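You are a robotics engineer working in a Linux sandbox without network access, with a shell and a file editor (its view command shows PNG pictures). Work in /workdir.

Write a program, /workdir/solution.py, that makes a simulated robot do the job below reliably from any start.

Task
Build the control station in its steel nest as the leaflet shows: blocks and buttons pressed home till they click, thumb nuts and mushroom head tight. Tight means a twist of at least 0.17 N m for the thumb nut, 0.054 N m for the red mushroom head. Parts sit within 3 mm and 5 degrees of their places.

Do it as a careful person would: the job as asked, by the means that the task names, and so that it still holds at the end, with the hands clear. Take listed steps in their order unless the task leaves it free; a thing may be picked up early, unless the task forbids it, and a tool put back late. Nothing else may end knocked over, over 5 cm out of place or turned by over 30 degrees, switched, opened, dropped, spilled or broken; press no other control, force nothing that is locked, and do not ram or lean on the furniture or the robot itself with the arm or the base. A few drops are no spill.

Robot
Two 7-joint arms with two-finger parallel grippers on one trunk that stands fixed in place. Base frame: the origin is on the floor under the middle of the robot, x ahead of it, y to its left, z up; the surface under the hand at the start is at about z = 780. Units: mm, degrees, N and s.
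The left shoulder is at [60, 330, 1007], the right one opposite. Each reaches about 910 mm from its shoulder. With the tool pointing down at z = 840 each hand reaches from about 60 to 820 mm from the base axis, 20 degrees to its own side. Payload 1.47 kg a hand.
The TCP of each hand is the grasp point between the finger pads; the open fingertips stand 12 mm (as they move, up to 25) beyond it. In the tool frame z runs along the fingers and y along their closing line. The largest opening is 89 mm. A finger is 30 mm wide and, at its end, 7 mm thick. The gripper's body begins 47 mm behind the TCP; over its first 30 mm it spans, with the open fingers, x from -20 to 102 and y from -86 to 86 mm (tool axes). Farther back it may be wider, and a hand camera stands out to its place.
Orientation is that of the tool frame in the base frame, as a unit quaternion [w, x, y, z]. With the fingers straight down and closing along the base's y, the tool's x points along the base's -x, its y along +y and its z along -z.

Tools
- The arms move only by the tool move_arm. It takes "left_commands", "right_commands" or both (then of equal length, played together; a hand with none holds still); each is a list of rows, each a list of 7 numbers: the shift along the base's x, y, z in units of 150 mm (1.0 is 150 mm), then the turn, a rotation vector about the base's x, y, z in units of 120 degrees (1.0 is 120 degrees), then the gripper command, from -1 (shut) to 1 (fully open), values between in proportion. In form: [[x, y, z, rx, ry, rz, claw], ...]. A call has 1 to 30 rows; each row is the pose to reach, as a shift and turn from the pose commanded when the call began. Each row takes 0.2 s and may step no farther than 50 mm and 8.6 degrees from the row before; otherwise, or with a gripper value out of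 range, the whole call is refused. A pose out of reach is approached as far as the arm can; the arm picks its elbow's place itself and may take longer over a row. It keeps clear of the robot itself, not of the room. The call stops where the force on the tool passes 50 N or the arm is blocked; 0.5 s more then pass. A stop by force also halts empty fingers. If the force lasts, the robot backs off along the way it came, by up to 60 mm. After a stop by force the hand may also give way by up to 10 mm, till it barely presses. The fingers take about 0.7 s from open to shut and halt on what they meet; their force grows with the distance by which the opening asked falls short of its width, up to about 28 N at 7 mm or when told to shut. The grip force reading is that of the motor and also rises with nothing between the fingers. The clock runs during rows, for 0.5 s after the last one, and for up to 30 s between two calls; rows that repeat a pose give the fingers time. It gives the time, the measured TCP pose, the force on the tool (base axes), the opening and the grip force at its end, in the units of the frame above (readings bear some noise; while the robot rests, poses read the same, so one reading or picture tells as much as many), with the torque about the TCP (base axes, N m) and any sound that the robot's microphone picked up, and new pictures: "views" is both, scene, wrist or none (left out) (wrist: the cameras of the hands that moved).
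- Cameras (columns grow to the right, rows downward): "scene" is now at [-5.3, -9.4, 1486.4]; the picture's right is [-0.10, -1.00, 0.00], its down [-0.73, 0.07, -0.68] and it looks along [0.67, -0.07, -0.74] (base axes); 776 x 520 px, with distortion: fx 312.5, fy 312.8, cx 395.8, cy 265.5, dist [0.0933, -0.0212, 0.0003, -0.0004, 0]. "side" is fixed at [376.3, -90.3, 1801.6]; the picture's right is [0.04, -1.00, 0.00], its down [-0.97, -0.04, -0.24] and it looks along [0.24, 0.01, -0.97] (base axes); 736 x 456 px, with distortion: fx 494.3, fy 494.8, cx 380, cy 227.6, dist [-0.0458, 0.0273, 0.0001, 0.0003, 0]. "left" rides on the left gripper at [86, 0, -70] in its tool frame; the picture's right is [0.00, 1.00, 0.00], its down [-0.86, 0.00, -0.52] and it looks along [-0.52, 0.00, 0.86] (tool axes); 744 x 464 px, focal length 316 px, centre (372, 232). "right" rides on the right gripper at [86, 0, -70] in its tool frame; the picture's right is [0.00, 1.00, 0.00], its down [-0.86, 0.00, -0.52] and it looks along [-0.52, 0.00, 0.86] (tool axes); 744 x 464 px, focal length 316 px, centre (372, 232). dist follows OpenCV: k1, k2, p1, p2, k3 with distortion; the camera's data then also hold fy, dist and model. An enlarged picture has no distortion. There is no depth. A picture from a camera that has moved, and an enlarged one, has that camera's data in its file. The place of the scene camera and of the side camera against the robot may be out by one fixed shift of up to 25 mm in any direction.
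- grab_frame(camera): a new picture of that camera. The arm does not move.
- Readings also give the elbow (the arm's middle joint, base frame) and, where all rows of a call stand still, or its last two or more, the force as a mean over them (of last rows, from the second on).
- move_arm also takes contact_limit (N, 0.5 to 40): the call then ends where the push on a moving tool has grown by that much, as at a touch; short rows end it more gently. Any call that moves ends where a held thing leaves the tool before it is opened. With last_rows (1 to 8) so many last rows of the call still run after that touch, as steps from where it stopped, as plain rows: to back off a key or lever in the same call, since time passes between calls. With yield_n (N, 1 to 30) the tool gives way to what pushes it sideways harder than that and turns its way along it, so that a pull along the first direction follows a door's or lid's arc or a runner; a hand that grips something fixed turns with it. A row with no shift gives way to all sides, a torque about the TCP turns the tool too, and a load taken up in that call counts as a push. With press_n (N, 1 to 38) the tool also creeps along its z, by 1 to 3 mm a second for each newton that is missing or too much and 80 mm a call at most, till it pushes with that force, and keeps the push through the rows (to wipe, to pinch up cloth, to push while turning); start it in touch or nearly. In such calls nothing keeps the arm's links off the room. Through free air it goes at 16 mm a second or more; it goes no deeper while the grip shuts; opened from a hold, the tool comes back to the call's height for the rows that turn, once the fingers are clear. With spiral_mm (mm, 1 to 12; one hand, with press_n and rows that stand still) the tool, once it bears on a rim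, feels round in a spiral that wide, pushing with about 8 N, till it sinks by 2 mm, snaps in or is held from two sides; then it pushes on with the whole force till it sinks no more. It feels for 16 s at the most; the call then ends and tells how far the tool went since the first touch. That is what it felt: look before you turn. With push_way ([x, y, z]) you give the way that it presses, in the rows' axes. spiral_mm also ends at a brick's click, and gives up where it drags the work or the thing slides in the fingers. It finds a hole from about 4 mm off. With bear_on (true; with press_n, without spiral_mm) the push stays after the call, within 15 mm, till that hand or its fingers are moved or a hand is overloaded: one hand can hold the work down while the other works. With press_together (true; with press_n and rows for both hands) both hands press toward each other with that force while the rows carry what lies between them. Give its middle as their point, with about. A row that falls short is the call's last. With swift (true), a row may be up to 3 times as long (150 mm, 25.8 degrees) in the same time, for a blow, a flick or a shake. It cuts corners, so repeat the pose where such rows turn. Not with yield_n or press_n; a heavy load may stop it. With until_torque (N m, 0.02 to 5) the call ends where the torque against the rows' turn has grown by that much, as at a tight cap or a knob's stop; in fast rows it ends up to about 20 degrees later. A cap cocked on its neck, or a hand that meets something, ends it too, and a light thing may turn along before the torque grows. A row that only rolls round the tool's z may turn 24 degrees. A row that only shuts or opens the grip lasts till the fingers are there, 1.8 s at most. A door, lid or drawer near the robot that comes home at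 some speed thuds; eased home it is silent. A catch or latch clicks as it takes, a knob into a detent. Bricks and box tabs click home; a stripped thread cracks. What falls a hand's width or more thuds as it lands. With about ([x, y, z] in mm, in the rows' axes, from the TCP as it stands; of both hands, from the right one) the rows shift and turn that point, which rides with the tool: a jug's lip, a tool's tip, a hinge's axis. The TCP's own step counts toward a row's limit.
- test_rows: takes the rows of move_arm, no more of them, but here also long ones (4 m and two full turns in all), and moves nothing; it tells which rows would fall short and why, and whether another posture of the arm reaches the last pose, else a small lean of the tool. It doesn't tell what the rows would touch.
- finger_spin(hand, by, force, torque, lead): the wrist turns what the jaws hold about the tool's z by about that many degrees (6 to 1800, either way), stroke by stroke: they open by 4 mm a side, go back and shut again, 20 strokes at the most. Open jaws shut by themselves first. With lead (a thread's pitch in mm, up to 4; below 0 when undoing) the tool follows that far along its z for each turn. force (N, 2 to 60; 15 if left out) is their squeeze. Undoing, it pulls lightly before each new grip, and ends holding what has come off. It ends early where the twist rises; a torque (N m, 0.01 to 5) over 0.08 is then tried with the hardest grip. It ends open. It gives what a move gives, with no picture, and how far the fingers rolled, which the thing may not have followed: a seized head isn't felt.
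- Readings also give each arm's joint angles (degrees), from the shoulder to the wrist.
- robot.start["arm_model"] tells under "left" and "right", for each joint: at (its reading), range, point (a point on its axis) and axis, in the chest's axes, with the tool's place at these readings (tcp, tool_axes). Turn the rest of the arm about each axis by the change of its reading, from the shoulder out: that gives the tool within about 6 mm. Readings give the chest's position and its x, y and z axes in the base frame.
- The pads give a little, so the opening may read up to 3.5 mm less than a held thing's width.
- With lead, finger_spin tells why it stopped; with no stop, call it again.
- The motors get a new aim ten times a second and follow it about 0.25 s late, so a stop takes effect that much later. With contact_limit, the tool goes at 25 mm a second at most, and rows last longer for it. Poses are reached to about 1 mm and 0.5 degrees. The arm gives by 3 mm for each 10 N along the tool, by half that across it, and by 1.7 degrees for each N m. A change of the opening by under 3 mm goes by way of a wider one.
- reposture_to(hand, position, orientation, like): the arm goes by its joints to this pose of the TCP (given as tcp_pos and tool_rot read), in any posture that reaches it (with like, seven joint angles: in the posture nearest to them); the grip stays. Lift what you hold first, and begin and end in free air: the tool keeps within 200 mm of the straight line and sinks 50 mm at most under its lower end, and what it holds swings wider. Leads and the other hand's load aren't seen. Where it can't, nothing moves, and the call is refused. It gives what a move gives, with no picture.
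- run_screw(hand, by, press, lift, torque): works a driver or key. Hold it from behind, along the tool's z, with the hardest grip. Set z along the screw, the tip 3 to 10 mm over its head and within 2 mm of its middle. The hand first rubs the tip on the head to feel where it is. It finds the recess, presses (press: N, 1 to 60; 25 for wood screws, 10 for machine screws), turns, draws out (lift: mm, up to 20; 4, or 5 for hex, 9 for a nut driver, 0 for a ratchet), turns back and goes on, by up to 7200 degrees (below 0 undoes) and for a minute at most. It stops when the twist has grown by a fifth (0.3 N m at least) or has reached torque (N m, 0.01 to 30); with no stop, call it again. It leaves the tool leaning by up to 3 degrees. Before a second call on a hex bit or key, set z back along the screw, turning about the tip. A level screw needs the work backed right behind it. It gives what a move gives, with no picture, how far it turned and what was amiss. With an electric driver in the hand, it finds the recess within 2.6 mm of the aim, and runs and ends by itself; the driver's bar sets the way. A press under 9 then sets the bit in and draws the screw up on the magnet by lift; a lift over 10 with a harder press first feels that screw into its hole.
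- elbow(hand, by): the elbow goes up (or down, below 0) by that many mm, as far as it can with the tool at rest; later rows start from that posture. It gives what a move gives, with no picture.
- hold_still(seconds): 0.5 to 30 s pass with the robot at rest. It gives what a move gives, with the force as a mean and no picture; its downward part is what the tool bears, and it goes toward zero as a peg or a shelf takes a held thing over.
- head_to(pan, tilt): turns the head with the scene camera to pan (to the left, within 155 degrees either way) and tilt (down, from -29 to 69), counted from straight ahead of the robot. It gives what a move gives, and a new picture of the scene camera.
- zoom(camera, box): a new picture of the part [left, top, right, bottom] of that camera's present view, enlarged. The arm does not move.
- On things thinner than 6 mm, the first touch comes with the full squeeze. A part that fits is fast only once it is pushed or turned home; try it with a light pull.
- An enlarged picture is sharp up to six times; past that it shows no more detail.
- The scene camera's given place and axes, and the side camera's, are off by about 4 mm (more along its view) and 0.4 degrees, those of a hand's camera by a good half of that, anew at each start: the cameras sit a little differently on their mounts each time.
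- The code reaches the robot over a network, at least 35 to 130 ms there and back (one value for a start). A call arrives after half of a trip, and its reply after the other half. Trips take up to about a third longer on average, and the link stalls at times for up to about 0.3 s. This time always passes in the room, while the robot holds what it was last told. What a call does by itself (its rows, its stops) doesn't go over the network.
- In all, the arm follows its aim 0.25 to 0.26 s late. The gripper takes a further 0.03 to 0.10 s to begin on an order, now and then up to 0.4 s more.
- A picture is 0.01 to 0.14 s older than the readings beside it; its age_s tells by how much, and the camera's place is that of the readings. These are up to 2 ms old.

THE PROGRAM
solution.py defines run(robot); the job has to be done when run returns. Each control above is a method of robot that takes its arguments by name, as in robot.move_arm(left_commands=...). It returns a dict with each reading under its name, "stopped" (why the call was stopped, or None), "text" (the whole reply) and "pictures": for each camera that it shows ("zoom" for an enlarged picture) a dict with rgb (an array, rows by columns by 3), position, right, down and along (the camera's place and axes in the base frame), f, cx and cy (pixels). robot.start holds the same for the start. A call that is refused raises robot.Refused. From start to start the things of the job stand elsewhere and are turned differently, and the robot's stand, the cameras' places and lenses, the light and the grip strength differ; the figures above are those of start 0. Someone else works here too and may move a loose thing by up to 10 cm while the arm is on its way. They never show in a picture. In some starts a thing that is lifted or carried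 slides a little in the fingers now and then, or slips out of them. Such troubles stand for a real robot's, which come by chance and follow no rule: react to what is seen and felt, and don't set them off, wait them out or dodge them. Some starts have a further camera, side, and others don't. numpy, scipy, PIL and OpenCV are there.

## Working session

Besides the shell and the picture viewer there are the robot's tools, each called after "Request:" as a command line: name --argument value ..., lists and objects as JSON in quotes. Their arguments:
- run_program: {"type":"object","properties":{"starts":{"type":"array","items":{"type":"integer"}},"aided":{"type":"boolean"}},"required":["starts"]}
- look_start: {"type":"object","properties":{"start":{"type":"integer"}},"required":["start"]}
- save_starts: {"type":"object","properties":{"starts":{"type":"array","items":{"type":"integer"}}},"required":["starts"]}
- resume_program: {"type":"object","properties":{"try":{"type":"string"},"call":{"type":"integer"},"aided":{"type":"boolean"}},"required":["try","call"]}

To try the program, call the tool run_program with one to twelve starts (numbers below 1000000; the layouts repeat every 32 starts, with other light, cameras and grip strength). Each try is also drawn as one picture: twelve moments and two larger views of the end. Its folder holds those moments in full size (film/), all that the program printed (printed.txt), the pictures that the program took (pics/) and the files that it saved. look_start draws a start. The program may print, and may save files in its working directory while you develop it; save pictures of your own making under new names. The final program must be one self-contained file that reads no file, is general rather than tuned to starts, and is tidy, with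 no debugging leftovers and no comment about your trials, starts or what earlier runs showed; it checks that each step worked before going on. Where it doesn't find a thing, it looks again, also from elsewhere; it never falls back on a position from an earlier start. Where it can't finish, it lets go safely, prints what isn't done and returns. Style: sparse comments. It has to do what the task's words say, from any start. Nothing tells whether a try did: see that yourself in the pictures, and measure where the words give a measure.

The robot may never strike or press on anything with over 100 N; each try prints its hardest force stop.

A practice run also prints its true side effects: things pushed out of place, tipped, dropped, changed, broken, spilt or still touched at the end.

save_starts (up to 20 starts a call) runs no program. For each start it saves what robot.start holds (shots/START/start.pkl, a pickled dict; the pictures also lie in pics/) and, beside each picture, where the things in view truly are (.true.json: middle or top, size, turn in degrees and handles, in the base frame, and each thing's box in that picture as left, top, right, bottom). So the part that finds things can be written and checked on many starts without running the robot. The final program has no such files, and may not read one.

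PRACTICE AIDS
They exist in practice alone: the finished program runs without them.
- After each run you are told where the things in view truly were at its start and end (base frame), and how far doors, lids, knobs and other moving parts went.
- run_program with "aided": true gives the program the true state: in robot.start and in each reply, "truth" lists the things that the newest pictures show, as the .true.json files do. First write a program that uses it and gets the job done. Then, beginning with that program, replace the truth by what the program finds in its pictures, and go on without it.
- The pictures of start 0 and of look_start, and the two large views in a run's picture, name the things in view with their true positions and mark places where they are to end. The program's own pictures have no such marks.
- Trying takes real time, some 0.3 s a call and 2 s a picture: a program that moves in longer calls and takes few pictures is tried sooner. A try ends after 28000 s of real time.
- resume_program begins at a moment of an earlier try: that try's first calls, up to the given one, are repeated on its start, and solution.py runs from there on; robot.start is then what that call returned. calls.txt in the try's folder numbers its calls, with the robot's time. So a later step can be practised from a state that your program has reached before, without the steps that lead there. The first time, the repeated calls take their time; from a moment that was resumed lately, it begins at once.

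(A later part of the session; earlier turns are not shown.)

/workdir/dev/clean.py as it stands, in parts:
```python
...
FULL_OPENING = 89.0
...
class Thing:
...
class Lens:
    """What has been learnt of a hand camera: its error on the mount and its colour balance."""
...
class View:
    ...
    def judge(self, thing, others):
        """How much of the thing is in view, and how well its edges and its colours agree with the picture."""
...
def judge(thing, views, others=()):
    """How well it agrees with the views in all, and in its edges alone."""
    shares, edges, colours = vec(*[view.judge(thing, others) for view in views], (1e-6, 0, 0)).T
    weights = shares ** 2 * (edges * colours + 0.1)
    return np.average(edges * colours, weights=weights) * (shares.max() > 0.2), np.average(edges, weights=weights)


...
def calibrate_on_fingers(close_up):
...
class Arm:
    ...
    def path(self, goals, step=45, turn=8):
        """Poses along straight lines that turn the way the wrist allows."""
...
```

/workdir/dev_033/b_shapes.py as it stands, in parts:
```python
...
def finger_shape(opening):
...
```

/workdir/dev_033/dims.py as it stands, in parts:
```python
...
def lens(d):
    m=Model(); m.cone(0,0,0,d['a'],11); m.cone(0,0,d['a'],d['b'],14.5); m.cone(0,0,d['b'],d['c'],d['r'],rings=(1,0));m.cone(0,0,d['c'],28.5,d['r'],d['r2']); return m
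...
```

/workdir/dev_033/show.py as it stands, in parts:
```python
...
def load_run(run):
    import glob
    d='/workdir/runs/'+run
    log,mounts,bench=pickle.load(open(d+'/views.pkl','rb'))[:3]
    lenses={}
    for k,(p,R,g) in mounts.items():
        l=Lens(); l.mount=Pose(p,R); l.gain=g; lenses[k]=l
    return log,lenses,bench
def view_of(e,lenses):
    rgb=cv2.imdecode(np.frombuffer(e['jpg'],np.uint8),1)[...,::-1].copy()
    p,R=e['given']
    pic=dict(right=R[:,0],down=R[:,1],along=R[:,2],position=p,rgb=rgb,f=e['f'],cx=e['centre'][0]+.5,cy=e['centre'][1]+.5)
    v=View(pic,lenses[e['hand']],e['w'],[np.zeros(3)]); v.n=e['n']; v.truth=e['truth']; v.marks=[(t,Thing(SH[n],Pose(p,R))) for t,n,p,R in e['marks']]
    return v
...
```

```bash
cd /workdir; cat dev/c_vision.py; cat dev/z_debug.py
```

```text
# ---------------------------------------------------------------- vision

BENCH_COLOUR = vec(0.62, 0.53, 0.43)


def ramp(value, low, high):
    return np.clip((value - low) / (high - low), 0, 1)


def likeness(rgb, colour):
    """How well white-balanced pixels suit a colour, from 0 to 1."""
    r, g, b = np.moveaxis(rgb, -1, 0)
    top = rgb.max(-1)
    scale = top + 0.04
    if colour == RED:
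        return ramp((r - np.maximum(g, b)) / scale, 0.24, 0.38)
    if colour == GREEN:
        return ramp((g - np.maximum(r, b)) / scale, 0.07, 0.18)
    if colour == BLUE:
        return ramp((b - np.maximum(r, g)) / scale, 0.2, 0.32)
    if colour == YELLOW:
        return ramp((np.minimum(r, g) - b) / scale + 0.2 * ramp(top, 0.75, 1), 0.22, 0.34)
    if colour == BRASS:
        return np.maximum(likeness(rgb, YELLOW), 0.7 * ramp(np.minimum(r, g), 0.8, 0.95))
    if colour == SLATE:
        return ramp((b - r) / scale, 0.15, 0.28)
    if colour == WOOD:
        return ramp(np.linalg.norm(unit(rgb) - unit(BENCH_COLOUR), axis=-1), 0.07, 0.04) * ramp(top, 0.3, 0.4)
    grey = ramp((top - rgb.min(-1)) / (top + 0.15), 0.24, 0.14)
    if colour == BLACK:
        return grey * ramp(top, 0.55, 0.36)
    if colour == STEEL:
        return grey * ramp(top, 0.72, 0.55)
    return grey * ramp(top, 0.2, 0.4)


class Thing:
    def __init__(self, shape, pose):
        self.shape, self.pose = shape, pose
        self.score, self.edge_score, self.views, self.level = 0.0, 0.0, [], True

    @property
    def middle(self):
        return self.pose(self.shape.middle)

    @property
    def cloud(self):
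        return self.pose(self.shape.cloud)

    def adopt(self, other):
        vars(self).update(vars(other))

    def hides(self, points, eye):
        hidden = np.linalg.norm(np.cross(unit(points - eye), self.middle - eye), axis=1) < self.shape.radius
        if hidden.any():
            inverse = self.pose.inverse()
            hidden[hidden] = self.shape.hides(inverse(points[hidden]), inverse(eye))
        return hidden

    def meets(self, other):
        """Whether the two cannot both be where they are taken to be."""
        if not other.shape.large:
            return np.linalg.norm(self.middle - other.middle) < 16
        return other.shape.hides(other.pose.inverse()(self.cloud), None).mean() > 0.25

    def covers(self, points, margin=0):
        """Which points lie over or under it."""
        hull = cv2.convexHull(self.cloud[:, :2].astype(np.float32), clockwise=False)[:, 0]
        side = unit(np.roll(hull, -1, axis=0) - hull)
        inward = np.c_[-side[:, 1], side[:, 0]]
        return (np.asarray(points)[..., :2] @ inward.T - (hull * inward).sum(1)).min(-1) > -margin


class Lens:
    """What has been learnt of a hand camera: its error on the mount and its colour balance."""

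    def __init__(self):
        self.mount, self.gain = Pose(), np.ones(3)


class View:
    """A hand camera's picture; offsets tell how its given place has differed from the tool's readings."""

    def __init__(self, picture, lens, opening, offsets):
        axes = Rotation.from_matrix(np.c_[picture["right"], picture["down"], picture["along"]])
        self.given = Pose(picture["position"] - np.median(offsets, axis=0), axes.as_matrix())
        self.tool = self.given @ CAMERA.inverse()
        self.lens, self.fingers, self.loads = lens, Thing(finger_shape(round(opening)), self.tool), []
        self.rgb, self.focal = picture["rgb"], picture["f"]
        self.centre = vec(picture["cx"], picture["cy"]) - 0.5
        self.size = vec(*self.rgb.shape[1::-1])
        self.smooth = cv2.GaussianBlur(np.sqrt(self.rgb.astype(np.float32) / 255), (0, 0), 1)

    @property
    def camera(self):
        return self.given @ self.lens.mount

    @property
    def matrix(self):
        return np.array([[self.focal, 0, self.centre[0]], [0, self.focal, self.centre[1]], [0, 0, 1]])

    def project(self, points):
        local = self.camera.inverse()(points)
        return self.centre + self.focal * local[..., :2] / np.maximum(local[..., 2:], 1)

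    def rays(self, pixels):
        return np.c_[(pixels - self.centre) / self.focal, np.ones(len(pixels))] @ self.camera.R.T

    def frames(self, points):
        pixels = self.project(points)
        return ((pixels > 2) & (pixels < self.size - 3)).all(-1)

    def sample(self, pixels):
        pixels = pixels.astype(np.float32)
        return cv2.remap(self.smooth, pixels[..., 0], pixels[..., 1], cv2.INTER_LINEAR,
                         borderMode=cv2.BORDER_REPLICATE)

    def colours(self, points):
        return self.sample(self.project(points)) ** 2 * self.lens.gain.astype(np.float32)

    def sees(self, points, others):
        seen, eye = self.frames(points), self.camera.p
        for other in (self.fingers, *self.loads, *others):
            seen[seen] = ~other.hides(points[seen], eye)
        return seen

    def outline(self, thing, others):
        """The thing's visible edge samples, and the share that they are of those facing the camera."""
        eye = thing.pose.inverse()(self.camera.p)
        points, tangents = thing.shape.outline(eye)
        facing = ~thing.shape.hides(points, eye)
        seen = self.sees(thing.pose(points[facing]), others)
        return points[facing][seen], tangents[facing][seen], seen.mean() if len(seen) else 0

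    def directions(self, points, tangents):
        along = unit(self.project(points + 0.5 * tangents) - self.project(points))
        return along, np.c_[-along[:, 1], along[:, 0]]

    def match(self, points, tangents, reach):
        """For each edge sample the nearest strong edge: its plane through the camera, and its strength."""
        pixels, (along, across) = self.project(points), self.directions(points, tangents)
        scale = np.maximum(reach * self.focal / np.linalg.norm(points - self.camera.p, axis=1), 1.5)[:, None]
        span = int(np.clip(scale.max(), 3, 40)) + 2
        steps = np.arange(-span, span + 1)
        line = pixels[:, None] + steps[:, None] * across[:, None]
        profile = sum(self.sample(line + shift * along[:, None]) for shift in (-2, 0, 2)) / 3
        slope = np.linalg.norm(profile[:, 2:] - profile[:, :-2], axis=2)
        before, here, after = slope[:, :-2], slope[:, 1:-1], slope[:, 2:]
        offset = steps[2:-2] + 0.5 * (before - after) / np.minimum(before - 2 * here + after, -1e-6)
        peak = (here >= after) & (here > before) & (abs(offset) < scale)
        merit = peak * np.minimum(here, 0.12) * np.exp(-2 * (steps[2:-2] / scale) ** 2)
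        best = np.arange(len(points)), merit.argmax(1)
        found = pixels + (offset[best] * peak[best])[:, None] * across
        planes = unit(np.cross(self.rays(found), self.rays(found + along)))
        return planes, peak[best] * ramp(here[best], 0.012, 0.07)

    def noise(self, point):
        return np.hypot(0.2, 0.5 * np.linalg.norm(point - self.camera.p) / self.focal)

    def colour_scores(self, thing, others, shifts=np.zeros((1, 3)), samples=1200):
        """How well the thing's colours agree with the picture, for each shift of the thing."""
        skin = thing.shape.skin[thing.shape.skin[:, 6] != PLAIN]
        skin = skin[::1 + len(skin) // samples]
        skin = skin[(unit(thing.pose.inverse()(self.camera.p) - skin[:, :3]) * skin[:, 3:6]).sum(1) > 0.3]
        skin = skin[self.sees(thing.pose(skin[:, :3]), [thing, *others])]
        if len(skin) < 10:
            return np.zeros(len(shifts))
        rgb = self.colours(thing.pose(skin[:, :3]) + shifts[:, None])
        colours, counts = np.unique(skin[:, 6], return_counts=True)
        suits = [likeness(rgb[:, skin[:, 6] == colour], colour).mean(1) + 0.02 for colour in colours]
        return np.exp(np.average(np.log(suits), axis=0, weights=np.sqrt(counts)))

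    def judge(self, thing, others):
        """How much of the thing is in view, and how well its edges and its colours agree with the picture."""
        points, tangents, share = self.outline(thing, others)
        if len(points) < 10:
            return 0, 0, 0
        points, tolerance = thing.pose(points), 2 * self.noise(thing.middle)
        planes, strength = self.match(points, tangents @ thing.pose.R.T, 2 * tolerance)
        miss = ((points - self.camera.p) * planes).sum(1)
        return share, np.mean(strength * np.exp(-0.5 * (miss / tolerance) ** 2)), self.colour_scores(thing, others)[0]

    def scan(self, thing, others, shifts):
        """A rough score for each shift of the thing."""
        points, tangents, share = self.outline(thing, others)
        if len(points) < 10:
            return np.zeros(len(shifts))
        points = thing.pose(points)
        across = self.directions(points, tangents @ thing.pose.R.T)[1]
        across *= 1.3 * self.focal / np.linalg.norm(thing.middle - self.camera.p)
        pixels = self.project(points + shifts[:, None])
        contrast = np.linalg.norm(self.sample(pixels + across) - self.sample(pixels - across), axis=2)
        return share * ramp(contrast, 0.02, 0.12).mean(1) * self.colour_scores(thing, others, shifts, 400)


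def showing(thing, views, most):
    """The views that hold most of the thing, nearest first."""
    corners = thing.pose(thing.shape.corners)
    shares = [view.frames(corners).mean() for view in views]
    ranks = [np.linalg.norm(view.camera.p - thing.middle) - 600 * share for view, share in zip(views, shares)]
    return [views[i] for i in np.argsort(ranks)[:most] if shares[i] > 0 or len(views) <= most]


def judge(thing, views, others=()):
    """How well it agrees with the views in all, and in its edges alone."""
    shares, edges, colours = vec(*[view.judge(thing, others) for view in views], (1e-6, 0, 0)).T
    weights = shares ** 2 * (edges * colours + 0.1)
    return np.average(edges * colours, weights=weights) * (shares.max() > 0.2), np.average(edges, weights=weights)


def nudged(pose, by, pivot):
    turn = rot(by[3:])
    return Pose(pivot + by[:3] + turn @ (pose.p - pivot), turn @ pose.R)


def edge_equations(view, pose, outline, reach, pivot):
    """Weighted linear equations for the shift and turn that bring the outline onto the picture's edges."""
    points = pose(outline[0])
    planes, strength = view.match(points, outline[1] @ pose.R.T, reach)
    slopes = np.c_[planes, np.radians(np.cross(points - pivot, planes))]
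    return slopes, ((view.camera.p - points) * planes).sum(1), strength / (3 * view.noise(pivot)) ** 2


def solve(slopes, misses, weights, prior, drift, reach):
    step = np.zeros(len(prior))
    for width in (reach / 2, reach / 3, reach / 4):
        weighted = slopes.T * weights / (1 + ((misses - slopes @ step) / width) ** 2)
        step = np.linalg.solve(weighted @ slopes + prior, weighted @ misses - prior @ drift)
    return step


def fit(thing, views, spread, others=(), reaches=(4, 2.5, 1.5, 1), axes=np.eye(3)):
    """Refines a pose on the edges; spread is how far it may be off, in mm and degrees, along the axes."""
    frame = np.kron(np.eye(2), axes)
    prior, drift = frame @ np.diag(vec(*spread) ** -2) @ frame.T, np.zeros(6)
    thing = Thing(thing.shape, thing.pose)
    for reach in reaches:
        outlines = [(view, view.outline(thing, others)) for view in views]
        rows = [edge_equations(view, thing.pose, outline, reach, thing.middle)
                for view, outline in outlines if len(outline[0]) > 5]
        if rows:
            step = solve(*map(np.concatenate, zip(*rows)), prior, drift, reach)
            thing.pose, drift = nudged(thing.pose, step, thing.middle), drift + step
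    (thing.score, thing.edge_score), thing.views = judge(thing, views, others), list(views)
    return thing


def likely_poses(thing, views, others, count=5):
    """The best of all turns and of the shifts close by."""
    shape, shifts = thing.shape, vec(*product(np.arange(-10, 11, 1.4), np.arange(-10, 11, 1.4), [0]))
    period = 360 if thing.pose.tilt > 30 else 360 / shape.symmetry if shape.symmetry else 1
    found = []
    for yaw in np.arange(0, period, 12):
        turned = Thing(shape, nudged(thing.pose, vec(0, 0, 0, 0, 0, yaw), thing.middle))
        scores = sum(view.scan(turned, others, shifts) for view in views)
        found.append((scores.max(), turned.pose.shifted(shifts[scores.argmax()])))
    return [pose for _, pose in sorted(found, key=first, reverse=True)[:count]]


def best(things):
    return max(things, key=lambda thing: thing.score)


def plainer(level, free):
    """The fit with fewer liberties, unless the other is clearly better."""
    free.level = False
    return free if free.edge_score > level.edge_score + 0.08 else level


class Overhead:
    """The pictures laid over each other on level planes, where shapes can be matched from above."""

    CELL = 2.0

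    def __init__(self, views, low, high):
        self.views, self.layers, self.planes = views, {}, {}
        self.grid = np.stack(np.meshgrid(*map(np.arange, low, high, [self.CELL] * 2), indexing="ij"), -1)

    def layer(self, colour, z):
        if z not in self.planes:
            points = np.dstack([self.grid, np.full(self.grid.shape[:2], z)])
            frames = [(view, view.frames(points)) for view in self.views]
            self.planes[z] = [(seen, view.colours(points)[seen].astype(np.float16)) for view, seen in frames]
        if (colour, z) not in self.layers:
            total, count = np.zeros((2, *self.grid.shape[:2]), np.float32)
            for seen, rgb in self.planes[z]:
                total[seen] += likeness(rgb.astype(np.float32), colour)
                count += seen
            self.layers[colour, z] = total / np.maximum(count, 1)
        return self.layers[colour, z]

    @staticmethod
    def stencil(shape, rest):
        """Samples of the top faces, colour by colour, and last of the surroundings."""
        points, colours = rest(shape.skin[:, :3]), shape.skin[:, 6]
        top = (shape.skin[:, 3:6] @ rest.R[2] > 0.5) & (colours != PLAIN)
        top[top] = ~Thing(shape, rest).hides(points[top], 2000 * UP)
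        groups = [(int(colour), points[top & (colours == colour)]) for colour in np.unique(colours[top])]
        groups = [(colour, own[np.random.default_rng(0).permutation(len(own))[:60 // len(groups)]])
                  for colour, own in groups if len(own) > 0.08 * top.sum() or colour in shape.marks]
        outward = rim(1, 0.3)
        border = points[np.argmax(points @ (outward + 0.3 * UP).T, axis=0)]
        return groups + [(shape.key, border + 6 * outward)]

    def proposals(self, shape, turned, floor, count, taken=()):
        rest = shape.resting(turned).raised(floor)
        period = 360 if rest.tilt > 1 else 360 / shape.symmetry if shape.symmetry else 1
        pad, size = int(shape.radius / self.CELL) + 6, self.grid.shape[:2]
        groups = [(points, [(colour, 6 * round(z / 6)) for z in points[:, 2]])
                  for colour, points in self.stencil(shape, rest)]
        layers = {key: np.pad(self.layer(*key), pad) for key in {key for _, keys in groups for key in keys}}
        best, best_yaw = np.zeros((2, *size), np.float32)
        for yaw in np.arange(0, period, np.clip(400 / shape.radius, 4, 15)):
            means = []
            for points, keys in groups:
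                cells = np.round(points @ about_z(yaw).T / self.CELL).astype(int) + pad
                means.append(sum(layers[key][i:i + size[0], j:j + size[1]]
                                 for (i, j, _), key in zip(cells, keys)) / len(keys))
            total = np.prod(means[:-1], axis=0) ** (1 / len(means[:-1])) * (1 - 0.9 * means[-1])
            best_yaw[total > best] = yaw
            best = np.maximum(best, total)
        peaks = np.argwhere((best == ndimage.maximum_filter(best, 9)) & (best > 0.1))
        peaks = peaks[np.argsort(-best[tuple(peaks.T)])]
        for other in taken:
            peaks = peaks[~other.covers(self.grid[tuple(peaks.T)])]
        poses = []
        for i, j in peaks:
            pose = upright((*self.grid[i, j], 0), best_yaw[i, j]) @ rest
            if len(poses) < count and all(np.linalg.norm(pose.p - other.p) > 8 for other in poses):
                poses.append(pose)
        return poses


def calibrate(close_ups, views=(), things=(), reaches=(3, 2, 1.5, 1)):
    """Fits the cameras on their mounts to the fingers and to things that stand level; gives how far these rose."""
    lenses, things = [view.lens for view in close_ups], [Thing(thing.shape, thing.pose) for thing in things]
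    heights = vec(*[0] * 6 * len(lenses), *[0, 0, 8, 0, 0, 0] * len(things))
    spreads = vec(*[3, 3, 3, 0.6, 0.6, 0.6] * len(lenses), *[4, 4, 0.3, 0.2, 0.2, 4] * len(things))
    prior, drift = np.linalg.inv(np.diag(spreads ** 2) + np.outer(heights, heights)), np.zeros(len(spreads))
    drift[:6 * len(lenses)] = np.ravel([(lens.mount.p, rotvec_of(lens.mount.R)) for lens in lenses])
    sights = [(view, view.fingers, None) for view in close_ups]
    sights += [(view, thing, 6 * i) for view in views for i, thing in enumerate(things, len(lenses))
               if view.frames(thing.pose(thing.shape.corners)).any()]
    for reach in reaches:
        rows = [(np.zeros((1, len(prior))), [0], [0])]
        for view, thing, column in sights:
            outline, camera = view.outline(thing, [other for other in things if other is not thing]), view.camera
            if len(outline[0]) > 5:
                slopes, misses, weights = edge_equations(view, thing.pose, outline, reach, thing.middle)
                turns = slopes[:, 3:] + np.radians(np.cross(thing.middle - camera.p, slopes[:, :3]))
                wide, own = np.zeros((len(slopes), len(prior))), 6 * lenses.index(view.lens)
                wide[:, own:own + 6] = -np.c_[slopes[:, :3] @ camera.R, turns @ camera.R]
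                if column:
                    wide[:, column:column + 6] = slopes
                rows.append((wide, misses, weights))
        step = solve(*map(np.concatenate, zip(*rows)), prior, drift, reach)
        drift += step
        for lens, by in zip(lenses, step.reshape(-1, 6)):
            lens.mount = lens.mount @ Pose(by[:3], rot(by[3:]))
        for thing, by in zip(things, step.reshape(-1, 6)[len(lenses):]):
            thing.pose = nudged(thing.pose, by, thing.middle)
    return np.median(drift[heights > 0]) if things else 0


def calibrate_on_fingers(close_up):
    trials = []
    for shift in product((-4, 0, 4), repeat=3):
        close_up.lens.mount = Pose(shift)
        calibrate([close_up])
        trials.append((judge(close_up.fingers, [close_up])[0], close_up.lens.mount))
    score, close_up.lens.mount = max(trials, key=first)
    return score


def balance(lens, views):
    """Takes the commonest colour in the pictures for the bench's."""
    rgb = np.vstack([view.smooth[::8, ::8].reshape(-1, 3) ** 2 for view in views]) + 0.01
    ratios = np.log(rgb[:, [0, 2]] / rgb[:, [1]])
    wood = (ratios[:, 0] - ratios[:, 1] > 0.18) & (ratios[:, 0] - ratios[:, 1] < 0.7) & (rgb[:, 1] > 0.2)
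    lens.gain = BENCH_COLOUR / np.median(rgb[wood if wood.mean() > 0.1 else slice(None)], axis=0)


def stereo_points(one, other):
    """Points on the edges in the scene, from two views side by side."""
    base = other.camera.p - one.camera.p
    across = unit(base)
    down = unit(np.cross(one.camera.R[:, 2], across))
    axes, focal, depths = np.c_[across, down, np.cross(across, down)], 0.7 * one.focal, 112
    corners = one.rays(vec(*product((0, 1), (0, 1))) * one.size) @ axes
    corners = focal * corners[:, :2] / corners[:, 2:]
    centre = vec(depths, 0) - corners.min(0)
    matrix = np.array([[focal, 0, centre[0]], [0, focal, centre[1]], [0, 0, 1]])
    size = tuple(int(v) for v in centre + corners.max(0))
    left, right = [cv2.warpPerspective(view.rgb, matrix @ axes.T @ view.camera.R @ np.linalg.inv(view.matrix), size)
                   for view in (one, other)]
    disparity = cv2.StereoSGBM_create(0, depths, 5, 600, 2400, 1, 31, 12, 100, 2).compute(left, right) / 16
    filled = [cv2.erode((image.max(2) > 0).astype(np.uint8), np.ones((9, 9))) for image in (left, right)]
    grey = cv2.GaussianBlur(left.astype(np.float32), (0, 0), 1)
    textured = abs(cv2.Sobel(grey, cv2.CV_32F, 1, 0)).max(2) > 24
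    v, u = np.nonzero(textured & (disparity > 16) & (filled[0] > 0))
    d = disparity[v, u]
    both = filled[1][v, (u - d).astype(int).clip(0)] > 0
    rays = np.c_[u, v, np.ones(len(u))] @ np.linalg.inv(matrix).T @ axes.T
    return (one.camera.p + rays * (focal * np.linalg.norm(base) / d)[:, None])[both]


def solid_points(views, floor):
    """Stereo points over the floor from pairs of views, thinned, and kept where most views show an edge."""
    points = np.vstack([stereo_points(*pair) for pair in zip(views[::2], views[1::2])])
    cells, counts = np.unique(np.round(points[points[:, 2] > floor] / 4), axis=0, return_counts=True)
    points = 4 * cells[counts > 3]
    votes = np.zeros(len(points))
    for view in views:
        framed = view.frames(points)
        contrast = cv2.morphologyEx(view.smooth, cv2.MORPH_GRADIENT, np.ones((7, 7))).max(2)
        u, v = view.project(points[framed]).round().astype(int).T
        votes[framed] += np.where(contrast[v, u] > 0.04, 1, -2)
    return points[votes > 0]


def without_strays(points):
    return points[KDTree(points).query_ball_point(points, 9, return_length=True) > 5]


# ======== debug hooks (development only)
import pickle, time, traceback, functools
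np.set_printoptions(suppress=True, linewidth=200, precision=2)
NAMES={'steel nest':NEST,'station box':BOX,'station cover':COVER,'cable gland':GLAND,'thumb nut':NUT,'red mushroom head':MUSHROOM,'green contact block':BLOCKS[GREEN],'blue lamp block':BLOCKS[BLUE],'red contact block':BLOCKS[RED],'green run button':BUTTONS[GREEN],'blue pilot lens':BUTTONS[BLUE],'stop actuator':BUTTONS[RED],'housing tray':TRAYS[0],'button tray':TRAYS[1]}
class D: clock=0; n=0; truth=[]; log=[]; calls=0; out=None; t0=time.time(); views=[]; states=[]
def say(*a):
    if D.out is None: D.out=open('log.txt','w')
    print('[%4.0f c%d]'%(D.clock,D.calls),*a,file=D.out,flush=True)
class Spy:
    def __init__(s,r): s.r=r; s.start=r.start; s.Refused=r.Refused
    def __getattr__(s,name):
        def f(**k):
            D.calls+=1
            r=getattr(s.r,name)(**k); D.clock=r.get('clock',D.clock)
            if name=='zoom': D.truth=r.get('truth') or []
            else:
                x=[l for l in r['text'].split('\n') if not l.startswith(('left','right','chest','head','clock'))]
                if x: say('   >',name,[l[:150] for l in x])
            return r
        return f
def truth_of(shape,pose,T):
    c=pose(shape.middle); tt=[t for t in T if NAMES.get(t['name']) is shape]
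    if not tt: return 'no truth'
    t=min(tt,key=lambda t:np.linalg.norm(c-t['centre']))
    return 'err xy %s foot %.1f yaw %.1f tilt %.1f/%s'%((c-t['centre'])[:2].round(1),pose(shape.cloud)[:,2].min()-t['foot_top_z'][0],wrap(pose.yaw-t['yaw'],360/shape.symmetry) if shape.symmetry else 0,pose.tilt,t.get('tilt'))
def hook(cls,name):
    def deco(g):
        f=getattr(cls,name)
        setattr(cls,name,lambda *a,**k:g(f,*a,**k)); return g
    return deco
@hook(Arm,'view')
def _(f,arm,box):
    v=f(arm,box); D.n+=1; v.n=D.n; v.truth=D.truth; v.marks=[]
    D.log.append(dict(n=D.n,jpg=cv2.imencode('.jpg',v.rgb[...,::-1],[1,93])[1].tobytes(),given=(v.given.p,v.given.R),f=v.focal,centre=v.centre,hand=arm.name,w=arm.width,truth=D.truth,marks=v.marks,clock=D.clock,tcp=arm.pose.p))
    return v
def mark(view,tag,thing):
    view.marks.append((tag,thing.shape.name,thing.pose.p,thing.pose.R))
    say(' ',tag,'#%d'%view.n,thing.shape.name,'sc %.2f'%thing.score,thing.pose.p.round(1),truth_of(thing.shape,thing.pose,view.truth))
@hook(Arm,'read')
def _(f,arm,reply,aim=None):
    f(arm,reply,aim); arm.joints=np.round(reply[arm.name+'_joint angles']).astype(int)
@hook(Builder,'get_ready')
def _(f,b):
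    f(b); T=[t for e in D.log for t in e['truth']]
    say('height %.2f'%b.bench.height,'missing',[s.name for s in b.bench.missing()],'clutter',len(b.bench.clutter),'leads',len(b.leads),'real %.0f'%(time.time()-D.t0))
    for t in b.bench.things: say('  thing',t.shape.name,'%.2f'%t.score,t.level,t.pose.p.round(),round(t.pose.yaw),truth_of(t.shape,t.pose,T))
    D.bench=([(t.shape.name,t.pose.p,t.pose.R) for t in b.bench.things],b.bench.clutter,b.bench.bare,b.bench.height)
@hook(Builder,'plan')
def _(f,b,shape,seat):
    D.states.append((D.calls,shape.name,[[(t.shape.name,t.pose.p,t.pose.R) for t in g] for g in (b.bench.fixed,b.bench.loose,b.bench.built)]))
    part,t,direct=r=f(b,shape,seat); g=t.grip
    say('PLAN',part.shape.name,part.pose.p.round(),'direct' if direct else 'relay to %s'%t.goal.p.round(),t.arm.name,'cost %.1f'%t.cost,'w',g.width,'op',g.opening,(g.pose@Pose([0,0,tip_reach(g.width)])).p.round(1),'lean %.0f'%(180-g.pose.tilt),'real %.0f'%(time.time()-D.t0)); return r
@hook(Builder,'prepare_stroke')
def _(f,b,step,*a):
    arm,g,s,e=r=f(b,step,*a); say('STROKE',arm.name,round(tool_yaw(s)),round(e),(g.pose@Pose([0,0,tip_reach(g.width)])).p.round(1),'op',g.opening,'lean %.0f'%(180-g.pose.tilt)); return r
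@hook(Builder,'press_collar')
def _(f,b,step):
    say('RECLICK'); f(b,step); say('RECLICKED')
@hook(Builder,'spin_head')
def _(f,b,step):
    say('SPIN'); f(b,step); say('SPUN',step.progress,b.popped)
@hook(Builder,'nip_head')
def _(f,b,step):
    say('NIP',step.progress); f(b,step); say('NIPPED',step.progress,b.popped)
@hook(Arm,'look')
def _(f,arm,*a,**k):
    D.view=f(arm,*a,**k); return D.view
@hook(Builder,'confirm')
def _(f,b,arm,part):
    try: f(b,arm,part)
    finally: mark(D.view,'confirm' if part.level else 'confirm(free)',part)
@hook(Builder,'sight_load')
def _(f,b,arm,view):
    p=arm.held.pose; r=f(b,arm,view)
    t=Thing(arm.held.shape,view.tool@arm.held.pose); t.score=arm.held.edge_score; mark(view,'load' if r else 'load UNCLEAR',t)
    if not p.near(arm.held.pose,1,2): say('      SHIFT',arm.held.pose.p-p.p,rotvec_of(arm.held.pose.R@p.R.T),'w',arm.width)
    return r
@hook(Builder,'sight_seat')
def _(f,b,step,views):
    seat=f(b,step,views); base=Thing(step.base,seat@step.offset.inverse()); base.score=judge(base,views,b.bench.around(b.bench.placed(step.base)))[1]; mark(views[-1],'base',base); D.seat=seat
    say('      moved',seat.p-step.seat(b.bench).p); return seat
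@hook(Builder,'seated')
def _(f,b,step,part,views,height):
    r=f(b,step,part,views,height); mark(views[0],'verify' if r else 'verify FAILED',r or part); say('      off seat',(r or part).pose.p-step.seat(b.bench).p)
    T={t['name']:t for t in views[0].truth}; h,a=T.get('red mushroom head'),T.get('stop actuator')
    if step.shape is MUSHROOM and h and a: say('   REL %.0f ator y%.0f z%.0f head z%.0f'%(wrap(h['yaw']-a['yaw']),a['yaw'],a['foot_top_z'][0],h['foot_top_z'][0]))
    return r
@hook(Arm,'press')
def _(f,arm,force,*a,**k):
    o=lambda:((arm.pose@arm.held.pose).p-D.seat.p).round(1) if arm.held else arm.pose.p
    o0=o(); f(arm,force,*a,**k); say('  slide' if 'slide' in k else '  press',force,o0,'->',o(),'F',arm.force,'w',arm.width)
@hook(Arm,'settle')
def _(f,arm,goal,*a,**k):
    c=D.calls; f(arm,goal,*a,**k); say('  settle',D.calls-c,(arm.pose.p-goal.p).round(1),rotvec_of(arm.pose.R@goal.R.T).round(1))
@hook(Arm,'feel')
def _(f,arm,goal,*a,**k):
    r=f(arm,goal,*a,**k); say('  feel',r,(arm.pose.p-goal.p).round(1),'F',arm.force); return r
@hook(Arm,'turn')
def _(f,arm,deg,*a,**k):
    j=arm.twist; f(arm,deg,*a,**k)
    if (arm.claw<arm.width-0.5 or 'press_n' in k) and deg>0: say('  roll %.0f did %.1f'%(deg,j-arm.twist),arm.pose.p,'T',arm.torque,'F',arm.force,'w',arm.width,k.get('press_n',''),'STOP' if arm.stopped else '')
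@hook(Arm,'move')
def _(f,arm,*goals,**k):
    f(arm,*goals,**k)
    if not arm.pose.near(goals[-1],2.5,1.5) and k.get('step')!=20: say('  MOVE OFF',arm.name,arm.pose.p-goals[-1].p,goals[-1].p,arm.joints)
    if len(goals)>1: say('  went',arm.name,arm.pose.p.round(),round(tool_yaw(arm.pose)),arm.joints,'aside %.0f'%arm.elbow_aside,np.round(arm.posture(arm.pose)))
@hook(Arm,'lift_elbow')
def _(f,arm):
    f(arm); say('  ELBOW',arm.name,arm.joints,'aside %.0f'%arm.elbow_aside)
@hook(Arm,'take_posture')
def _(f,arm,pose):
    f(arm,pose); say('  POSTURE',arm.name,arm.joints,'aside %.0f'%arm.elbow_aside)
_init=Trouble.__init__
def _ti(s,*a): _init(s,*a); say('TROUBLE',*a)
Trouble.__init__=_ti
@hook(Bench,'search')
def _(f,b,views,area,*a,**k):
    before=list(b.things); t0=time.time(); f(b,views,area,*a,**k)
    if len(before)>8:
        T=[t for v in views for t in v.truth]; say('search',a,k,'%.0fs'%(time.time()-t0),'views',[v.n for v in views][::3],'missing',[s.name for s in b.missing()])
        for t in b.things:
            if t not in before: say('   found',t.shape.name,'%.2f'%t.score,t.pose.p.round(),truth_of(t.shape,t.pose,T))
_binit=Builder.__init__
def _bi(s,r): _binit(s,r); D.b=s
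Builder.__init__=_bi
_run=run
def run(robot):
    try: _run(Spy(robot))
    except Exception: say(traceback.format_exc()); print(traceback.format_exc()[-600:])
    import resource; say('END real %.0f'%(time.time()-D.t0),'cpu %.0f'%time.process_time(),'rss',resource.getrusage(0).ru_maxrss//1024)
    pickle.dump((D.log,{a.name:(a.lens.mount.p,a.lens.mount.R,a.lens.gain) for a in D.b.arms},getattr(D,'bench',None),D.states),open('views.pkl','wb'))
```

```bash
cd /workdir; cat runs/059_start32/log.txt | head -40; cat dev/show.py; python3 -c "
from PIL import Image
ims=[Image.open(f'runs/059_start32/pics/{n}_zoom.png') for n in ('008','012','016')]
print([i.size for i in ims])
W=sum(i.size[0] for i in ims);H=max(i.size[1] for i in ims)
m=Image.new('RGB',(ims[0].size[0],sum(i.size[1] for i in ims)));y=0
for i in ims: m.paste(i,(0,y)); y+=i.size[1]
m.save('/tmp/m.png')"
```

```text
[   6 c2]   POSTURE left [-21 -37   0 129   0  88  69] aside 1
[   9 c4]   POSTURE right [-20 -37   0 129   0  88  70] aside 2
[  11 c5]   MOVE OFF left [ 0.1 -1.8  3.1] [430. 250. 930.] [-23 -18  34 138  12  58 132]
[  11 c5]   went left [430. 248. 933.] -50 [-23 -18  34 138  12  58 132] aside 50 [350. 142.  71.]
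[  20 c8]   went left [429. 249. 931.] 50 [  12  -15    0  139    0   56 -117] aside 3 [ 346. -117.   70.]
[  28 c11]   went left [430. 250. 930.] -90 [-17 -17  28 139   9  57  95] aside 41 [348. 102.  70.]
[  28 c12] TROUBLE the hand camera does not show its fingers clearly
[  30 c13]   went left [ 330.  431. 1089.] -90 [-24 -37   2 129   2  88  68] aside 11 [392.  69.  93.]
[  30 c13] END real 30 cpu 2 rss 119
# usage: show.py RUN n1 n2 ... [-r] [-c cols] [-w width] : pictures with the marks drawn
import sys,pickle; sys.path.insert(0,'/workdir/dev')
from lib import *
SH={s.name:s for s in PARTS+FIXTURES}
def load_run(run):
    import glob
    d='/workdir/runs/'+run
    log,mounts,bench=pickle.load(open(d+'/views.pkl','rb'))[:3]
    lenses={}
    for k,(p,R,g) in mounts.items():
        l=Lens(); l.mount=Pose(p,R); l.gain=g; lenses[k]=l
    return log,lenses,bench
def view_of(e,lenses):
    rgb=cv2.imdecode(np.frombuffer(e['jpg'],np.uint8),1)[...,::-1].copy()
    p,R=e['given']
    pic=dict(right=R[:,0],down=R[:,1],along=R[:,2],position=p,rgb=rgb,f=e['f'],cx=e['centre'][0]+.5,cy=e['centre'][1]+.5)
    v=View(pic,lenses[e['hand']],e['w'],[np.zeros(3)]); v.n=e['n']; v.truth=e['truth']; v.marks=[(t,Thing(SH[n],Pose(p,R))) for t,n,p,R in e['marks']]
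    return v
def drawn(v,things,raw=False):
    im=v.rgb[...,::-1].copy()
    if not raw:
        for i,t in enumerate(things):
            pts=v.outline(t,[o for o in things if o is not t])[0]
            if len(pts):
                for u in v.project(t.pose(pts)): cv2.circle(im,(int(round(u[0])),int(round(u[1]))),1,[(255,0,255),(255,255,0),(0,255,0)][i%3],-1)
    cv2.putText(im,'#%d'%v.n,(5,25),0,0.9,(255,255,255),2)
    return im
def grid(ims,cols,w,out='/tmp/m.png'):
    ims=[cv2.resize(i,(w,int(w*i.shape[0]/i.shape[1])),interpolation=cv2.INTER_AREA) for i in ims]
    h=max(i.shape[0] for i in ims); rows=-(-len(ims)//cols); M=np.zeros((rows*h,cols*w,3),np.uint8)
    for k,i in enumerate(ims): M[k//cols*h:k//cols*h+i.shape[0],k%cols*w:k%cols*w+w]=i
    cv2.imwrite(out,M)
if __name__=='__main__':
    a=sys.argv[1:]; raw='-r' in a; a=[x for x in a if x!='-r']; cols,w=2,744
    if '-c' in a: i=a.index('-c'); cols=int(a[i+1]); del a[i:i+2]
    if '-w' in a: i=a.index('-w'); w=int(a[i+1]); del a[i:i+2]
    ims=[]
    for x in a:
        if '_' in x: log,lenses,bench=load_run(x); continue
        v=view_of(log[int(x)-1],lenses); ims.append(drawn(v,[t for _,t in v.marks],raw))
    grid(ims,cols,w)
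[(744, 464), (744, 464), (744, 464)]
```

View /tmp/m.png

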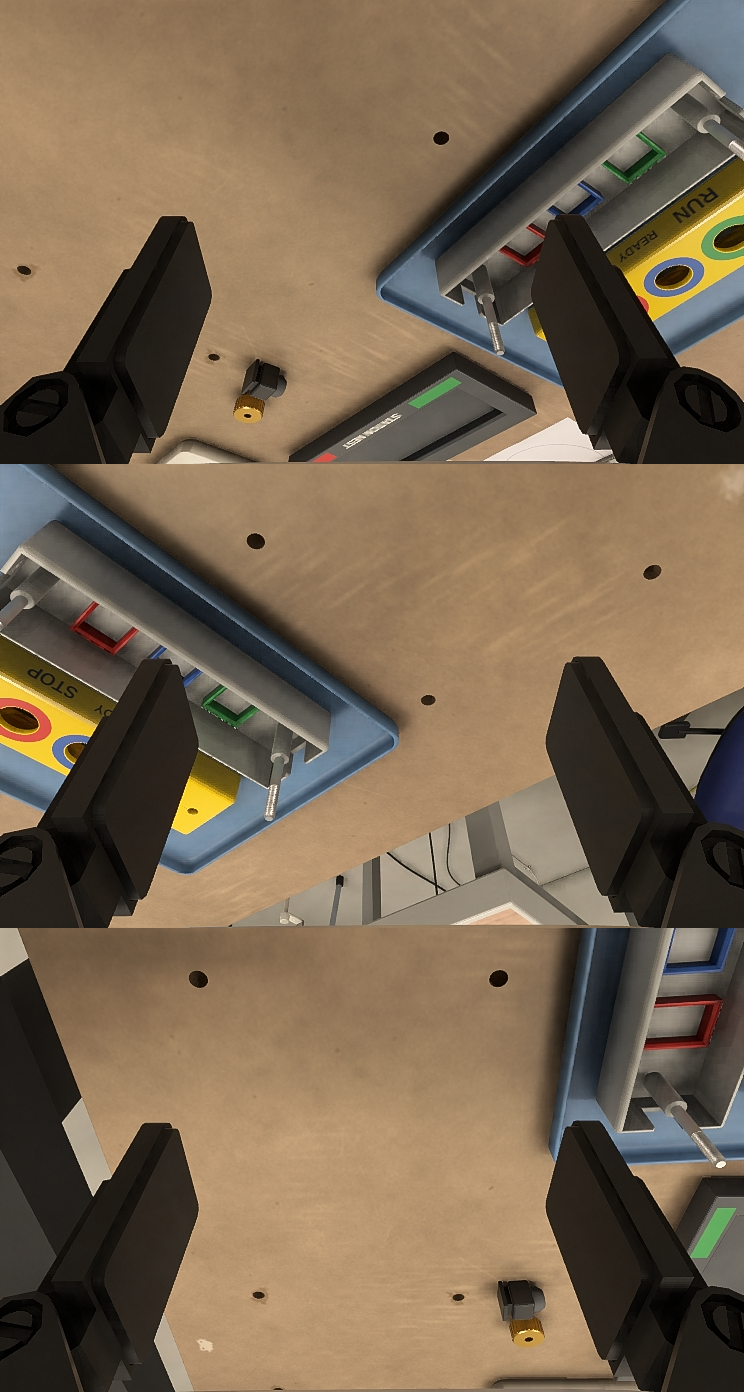

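```bash
cd /workdir; cat > /tmp/fing.py <<'E'
import sys; sys.path.insert(0,'/workdir/dev')
from show import *
for run in sys.argv[1:]:
    log,lenses,bench=load_run(run)
    out=[]
    for e in log[:4]:
        if abs(e['tcp'][2]-930)>8: continue
        l={e['hand']:Lens()}
        v=view_of(e,l); v.fingers=Thing(finger_shape(FULL_OPENING),v.tool)
        s=calibrate_on_fingers(v); sh,ed,co=v.judge(v.fingers,())
        out.append('%s %.2f e%.2f c%.2f %s'%(e['hand'][0],s,ed,co,v.lens.mount.p.round(1)))
    print(run,' | '.join(out),' FINAL',{k:l.mount.p.round(1).tolist() for k,l in lenses.items()})
E
ls runs | tr '\n' ' '; echo; python3 /tmp/fing.py $(cd runs; ls -d 059* 058*); grep -n "def finger_shape" -A28 dev/b_shapes.py
```

```text
002_start0 003_start0 004_start15 005_start15 006_start15 007_start15 008_start15 009_start15 010_start3 011_start0 011_start1 011_start11 011_start14 011_start5 011_start8 012_start11 012_start14 013_start1 013_start11 013_start14 013_start3 014_start0 014_start1 014_start11 014_start14 014_start2 014_start3 014_start4 014_start5 015_start4 016_start0 016_start1 016_start10 016_start11 016_start12 016_start2 016_start3 016_start4 016_start5 016_start7 016_start8 016_start9 017_start1 017_start2 017_start3 017_start4 018_start1 018_start2 018_start3 018_start4 019_start4 020_start4 021_start4 022_start4 023_start4 024_start4 025_start4 026_start4 027_start4 028_start4 029_start4 030_start4 031_start4 032_start4 033_start10 033_start11 033_start12 033_start8 034_start11 035_start11 036_start11 037_start11 038_start11 039_start11 040_start11 041_start11 041_start4 042_start11 043_start11 044_start11 045_start11 046_start11 047_start11 048_start11 049_start11 050_start11 051_start11 052_start11 053_start11 054_start11 055_start11 056_start11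 057_start11 058_start0 058_start13 058_start5 058_start9 059_start32 059_start34 059_start35 059_start39 059_start41 059_start47 
058_start0 l 0.89 e0.92 c0.96 [-2.5 -2.2 -1.3] | r 0.94 e0.95 c0.99 [-1.7  1.7  2.5]  FINAL {'left': [-1.8, -2.3, -1.5], 'right': [-1.8, 1.3, 2.5]}
058_start13 l 0.85 e0.90 c0.95 [0.5 3.1 1.6] | r 0.88 e0.90 c0.98 [-1.7 -0.8 -1.1]  FINAL {'left': [0.3, 3.0, 2.0], 'right': [-1.7, -0.7, -1.1]}
058_start5 l 0.88 e0.93 c0.95 [ 0.7  1.  -4.6] | r 0.89 e0.94 c0.95 [-0.   1.9 -1.7]  FINAL {'left': [0.9, 1.0, -4.3], 'right': [0.2, 1.6, -1.2]}
058_start9 l 0.96 e0.96 c1.00 [-1.7 -0.   1.1] | r 0.94 e0.94 c1.00 [-0.2 -1.5 -0. ]  FINAL {'left': [-2.1, -0.0, 1.3], 'right': [-0.0, -1.5, 0.3]}
059_start32 l 0.70 e0.93 c0.76 [-0.1 -2.2 -7.4] | l 0.69 e0.94 c0.73 [-0.  -2.2 -7.4] | l 0.63 e0.94 c0.68 [-0.1 -2.2 -7.4]  FINAL {'left': [-0.1, -2.2, -7.4], 'right': [0.0, 0.0, 0.0]}
059_start34 l 0.88 e0.89 c0.99 [ 3.1 -0.7 -0.9] | r 0.83 e0.90 c0.92 [ 0.7  1.1 -3.2]  FINAL {'left': [3.2, -1.3, -0.6], 'right': [1.2, 0.5, -3.0]}
059_start35 l 0.94 e0.94 c0.99 [0.3 0.3 0.1] | r 0.90 e0.91 c0.98 [ 1.7  1.6 -2.9]  FINAL {'left': [0.2, 0.1, 0.3], 'right': [1.7, 2.2, -2.8]}
059_start39 l 0.91 e0.94 c0.98 [ 3.2  0.8 -2.2] | r 0.91 e0.91 c1.00 [ 0.6 -0.9 -4.8]  FINAL {'left': [3.5, 0.7, -2.1], 'right': [1.5, -1.1, -4.6]}
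059_start41 l 0.95 e0.96 c0.99 [-1.7  0.4  1.2] | r 0.95 e0.95 c1.00 [1.4 1.  0.4]  FINAL {'left': [-1.3, 0.2, 1.1], 'right': [1.3, 0.5, 1.1]}
059_start47 l 0.90 e0.93 c0.97 [-0.1  0.3  1.4] | r 0.91 e0.94 c0.98 [-1.8  0.6  3.2]  FINAL {'left': [-0.1, 0.3, 1.7], 'right': [-2.3, -0.4, 3.8]}
251:def finger_shape(opening):
252-    s, half, tip = Shape("fingers"), opening / 2, tip_reach(opening)
253-    for side in (-1, 1):
254-        s.slab((-14.5, 15), (half * side, (half + 7) * side), (tip - 38, tip - 1.5), BLACK, outline=False)
255-        s.slab((-8, 8), ((half + 7) * side, (half + 13) * side), (tip - 45, tip - 11), BLACK, outline=False)
256-        s.slab((-14, 14), (half * side, (half + 20) * side), (tip - 70, tip - 38), BLACK, outline=False)
257-        s.line((15, (half + 7.95) * side, tip - 35), (15, (half + 7.95) * side, tip - 3))
258-        s.line((15, (half + 2) * side, tip - 1.57), (15, (half + 8) * side, tip - 1.57))
259-        s.line((-12, half * side, tip - 1.56), (12, half * side, tip - 1.56))
260-        s.line((-14.43, half * side, tip - 34), (-14.43, half * side, tip - 3))
261-        s.line((8, (half + 13.75) * side, tip - 37), (8, (half + 13.75) * side, tip - 13))
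262-    return s.finish(BLACK)
263-
264-
265-NEST, BOX, COVER = nest_shape(), box_shape(), cover_shape()
266-GLAND, NUT, MUSHROOM = gland_shape(), nut_shape(), mushroom_shape()
267-TRAYS = [tray_shape("housing tray", SLATE), tray_shape("button tray", PALE, ((0, 0), (0, 72), (85, 0)))]
268-BLOCKS = {GREEN: block_shape("green contact block", GREEN),
269-          BLUE: block_shape("blue lamp block", BLUE),
270-          RED: block_shape("red contact block", RED)}
271-BUTTONS = {GREEN: button_shape("run button", GREEN, ((10, 21.2), (14.3,), PLAIN, (0, 1)),
272-                               ((21.2, 25.3), (11.3,), GREEN, (0, 1))),
273-           BLUE: button_shape("pilot lens", BLUE, ((10, 20), (14.4,), BLACK, (0,)),
274-                              ((20, 25), (13.1,), BLUE, (0,)), ((25, 29), (13.1, 8.9), BLUE, (0,))),
275-           RED: button_shape("stop actuator", BLACK, ((10, 24), (14.3,), BLACK, (0, 1)),
276-                             ((24, 28), (8.9,), RED, (0, 1)), ((28, 37), (4,), PLAIN, (0,)),
277-                             ((37, 38), (4, 3), PLAIN, (1,)))}
```

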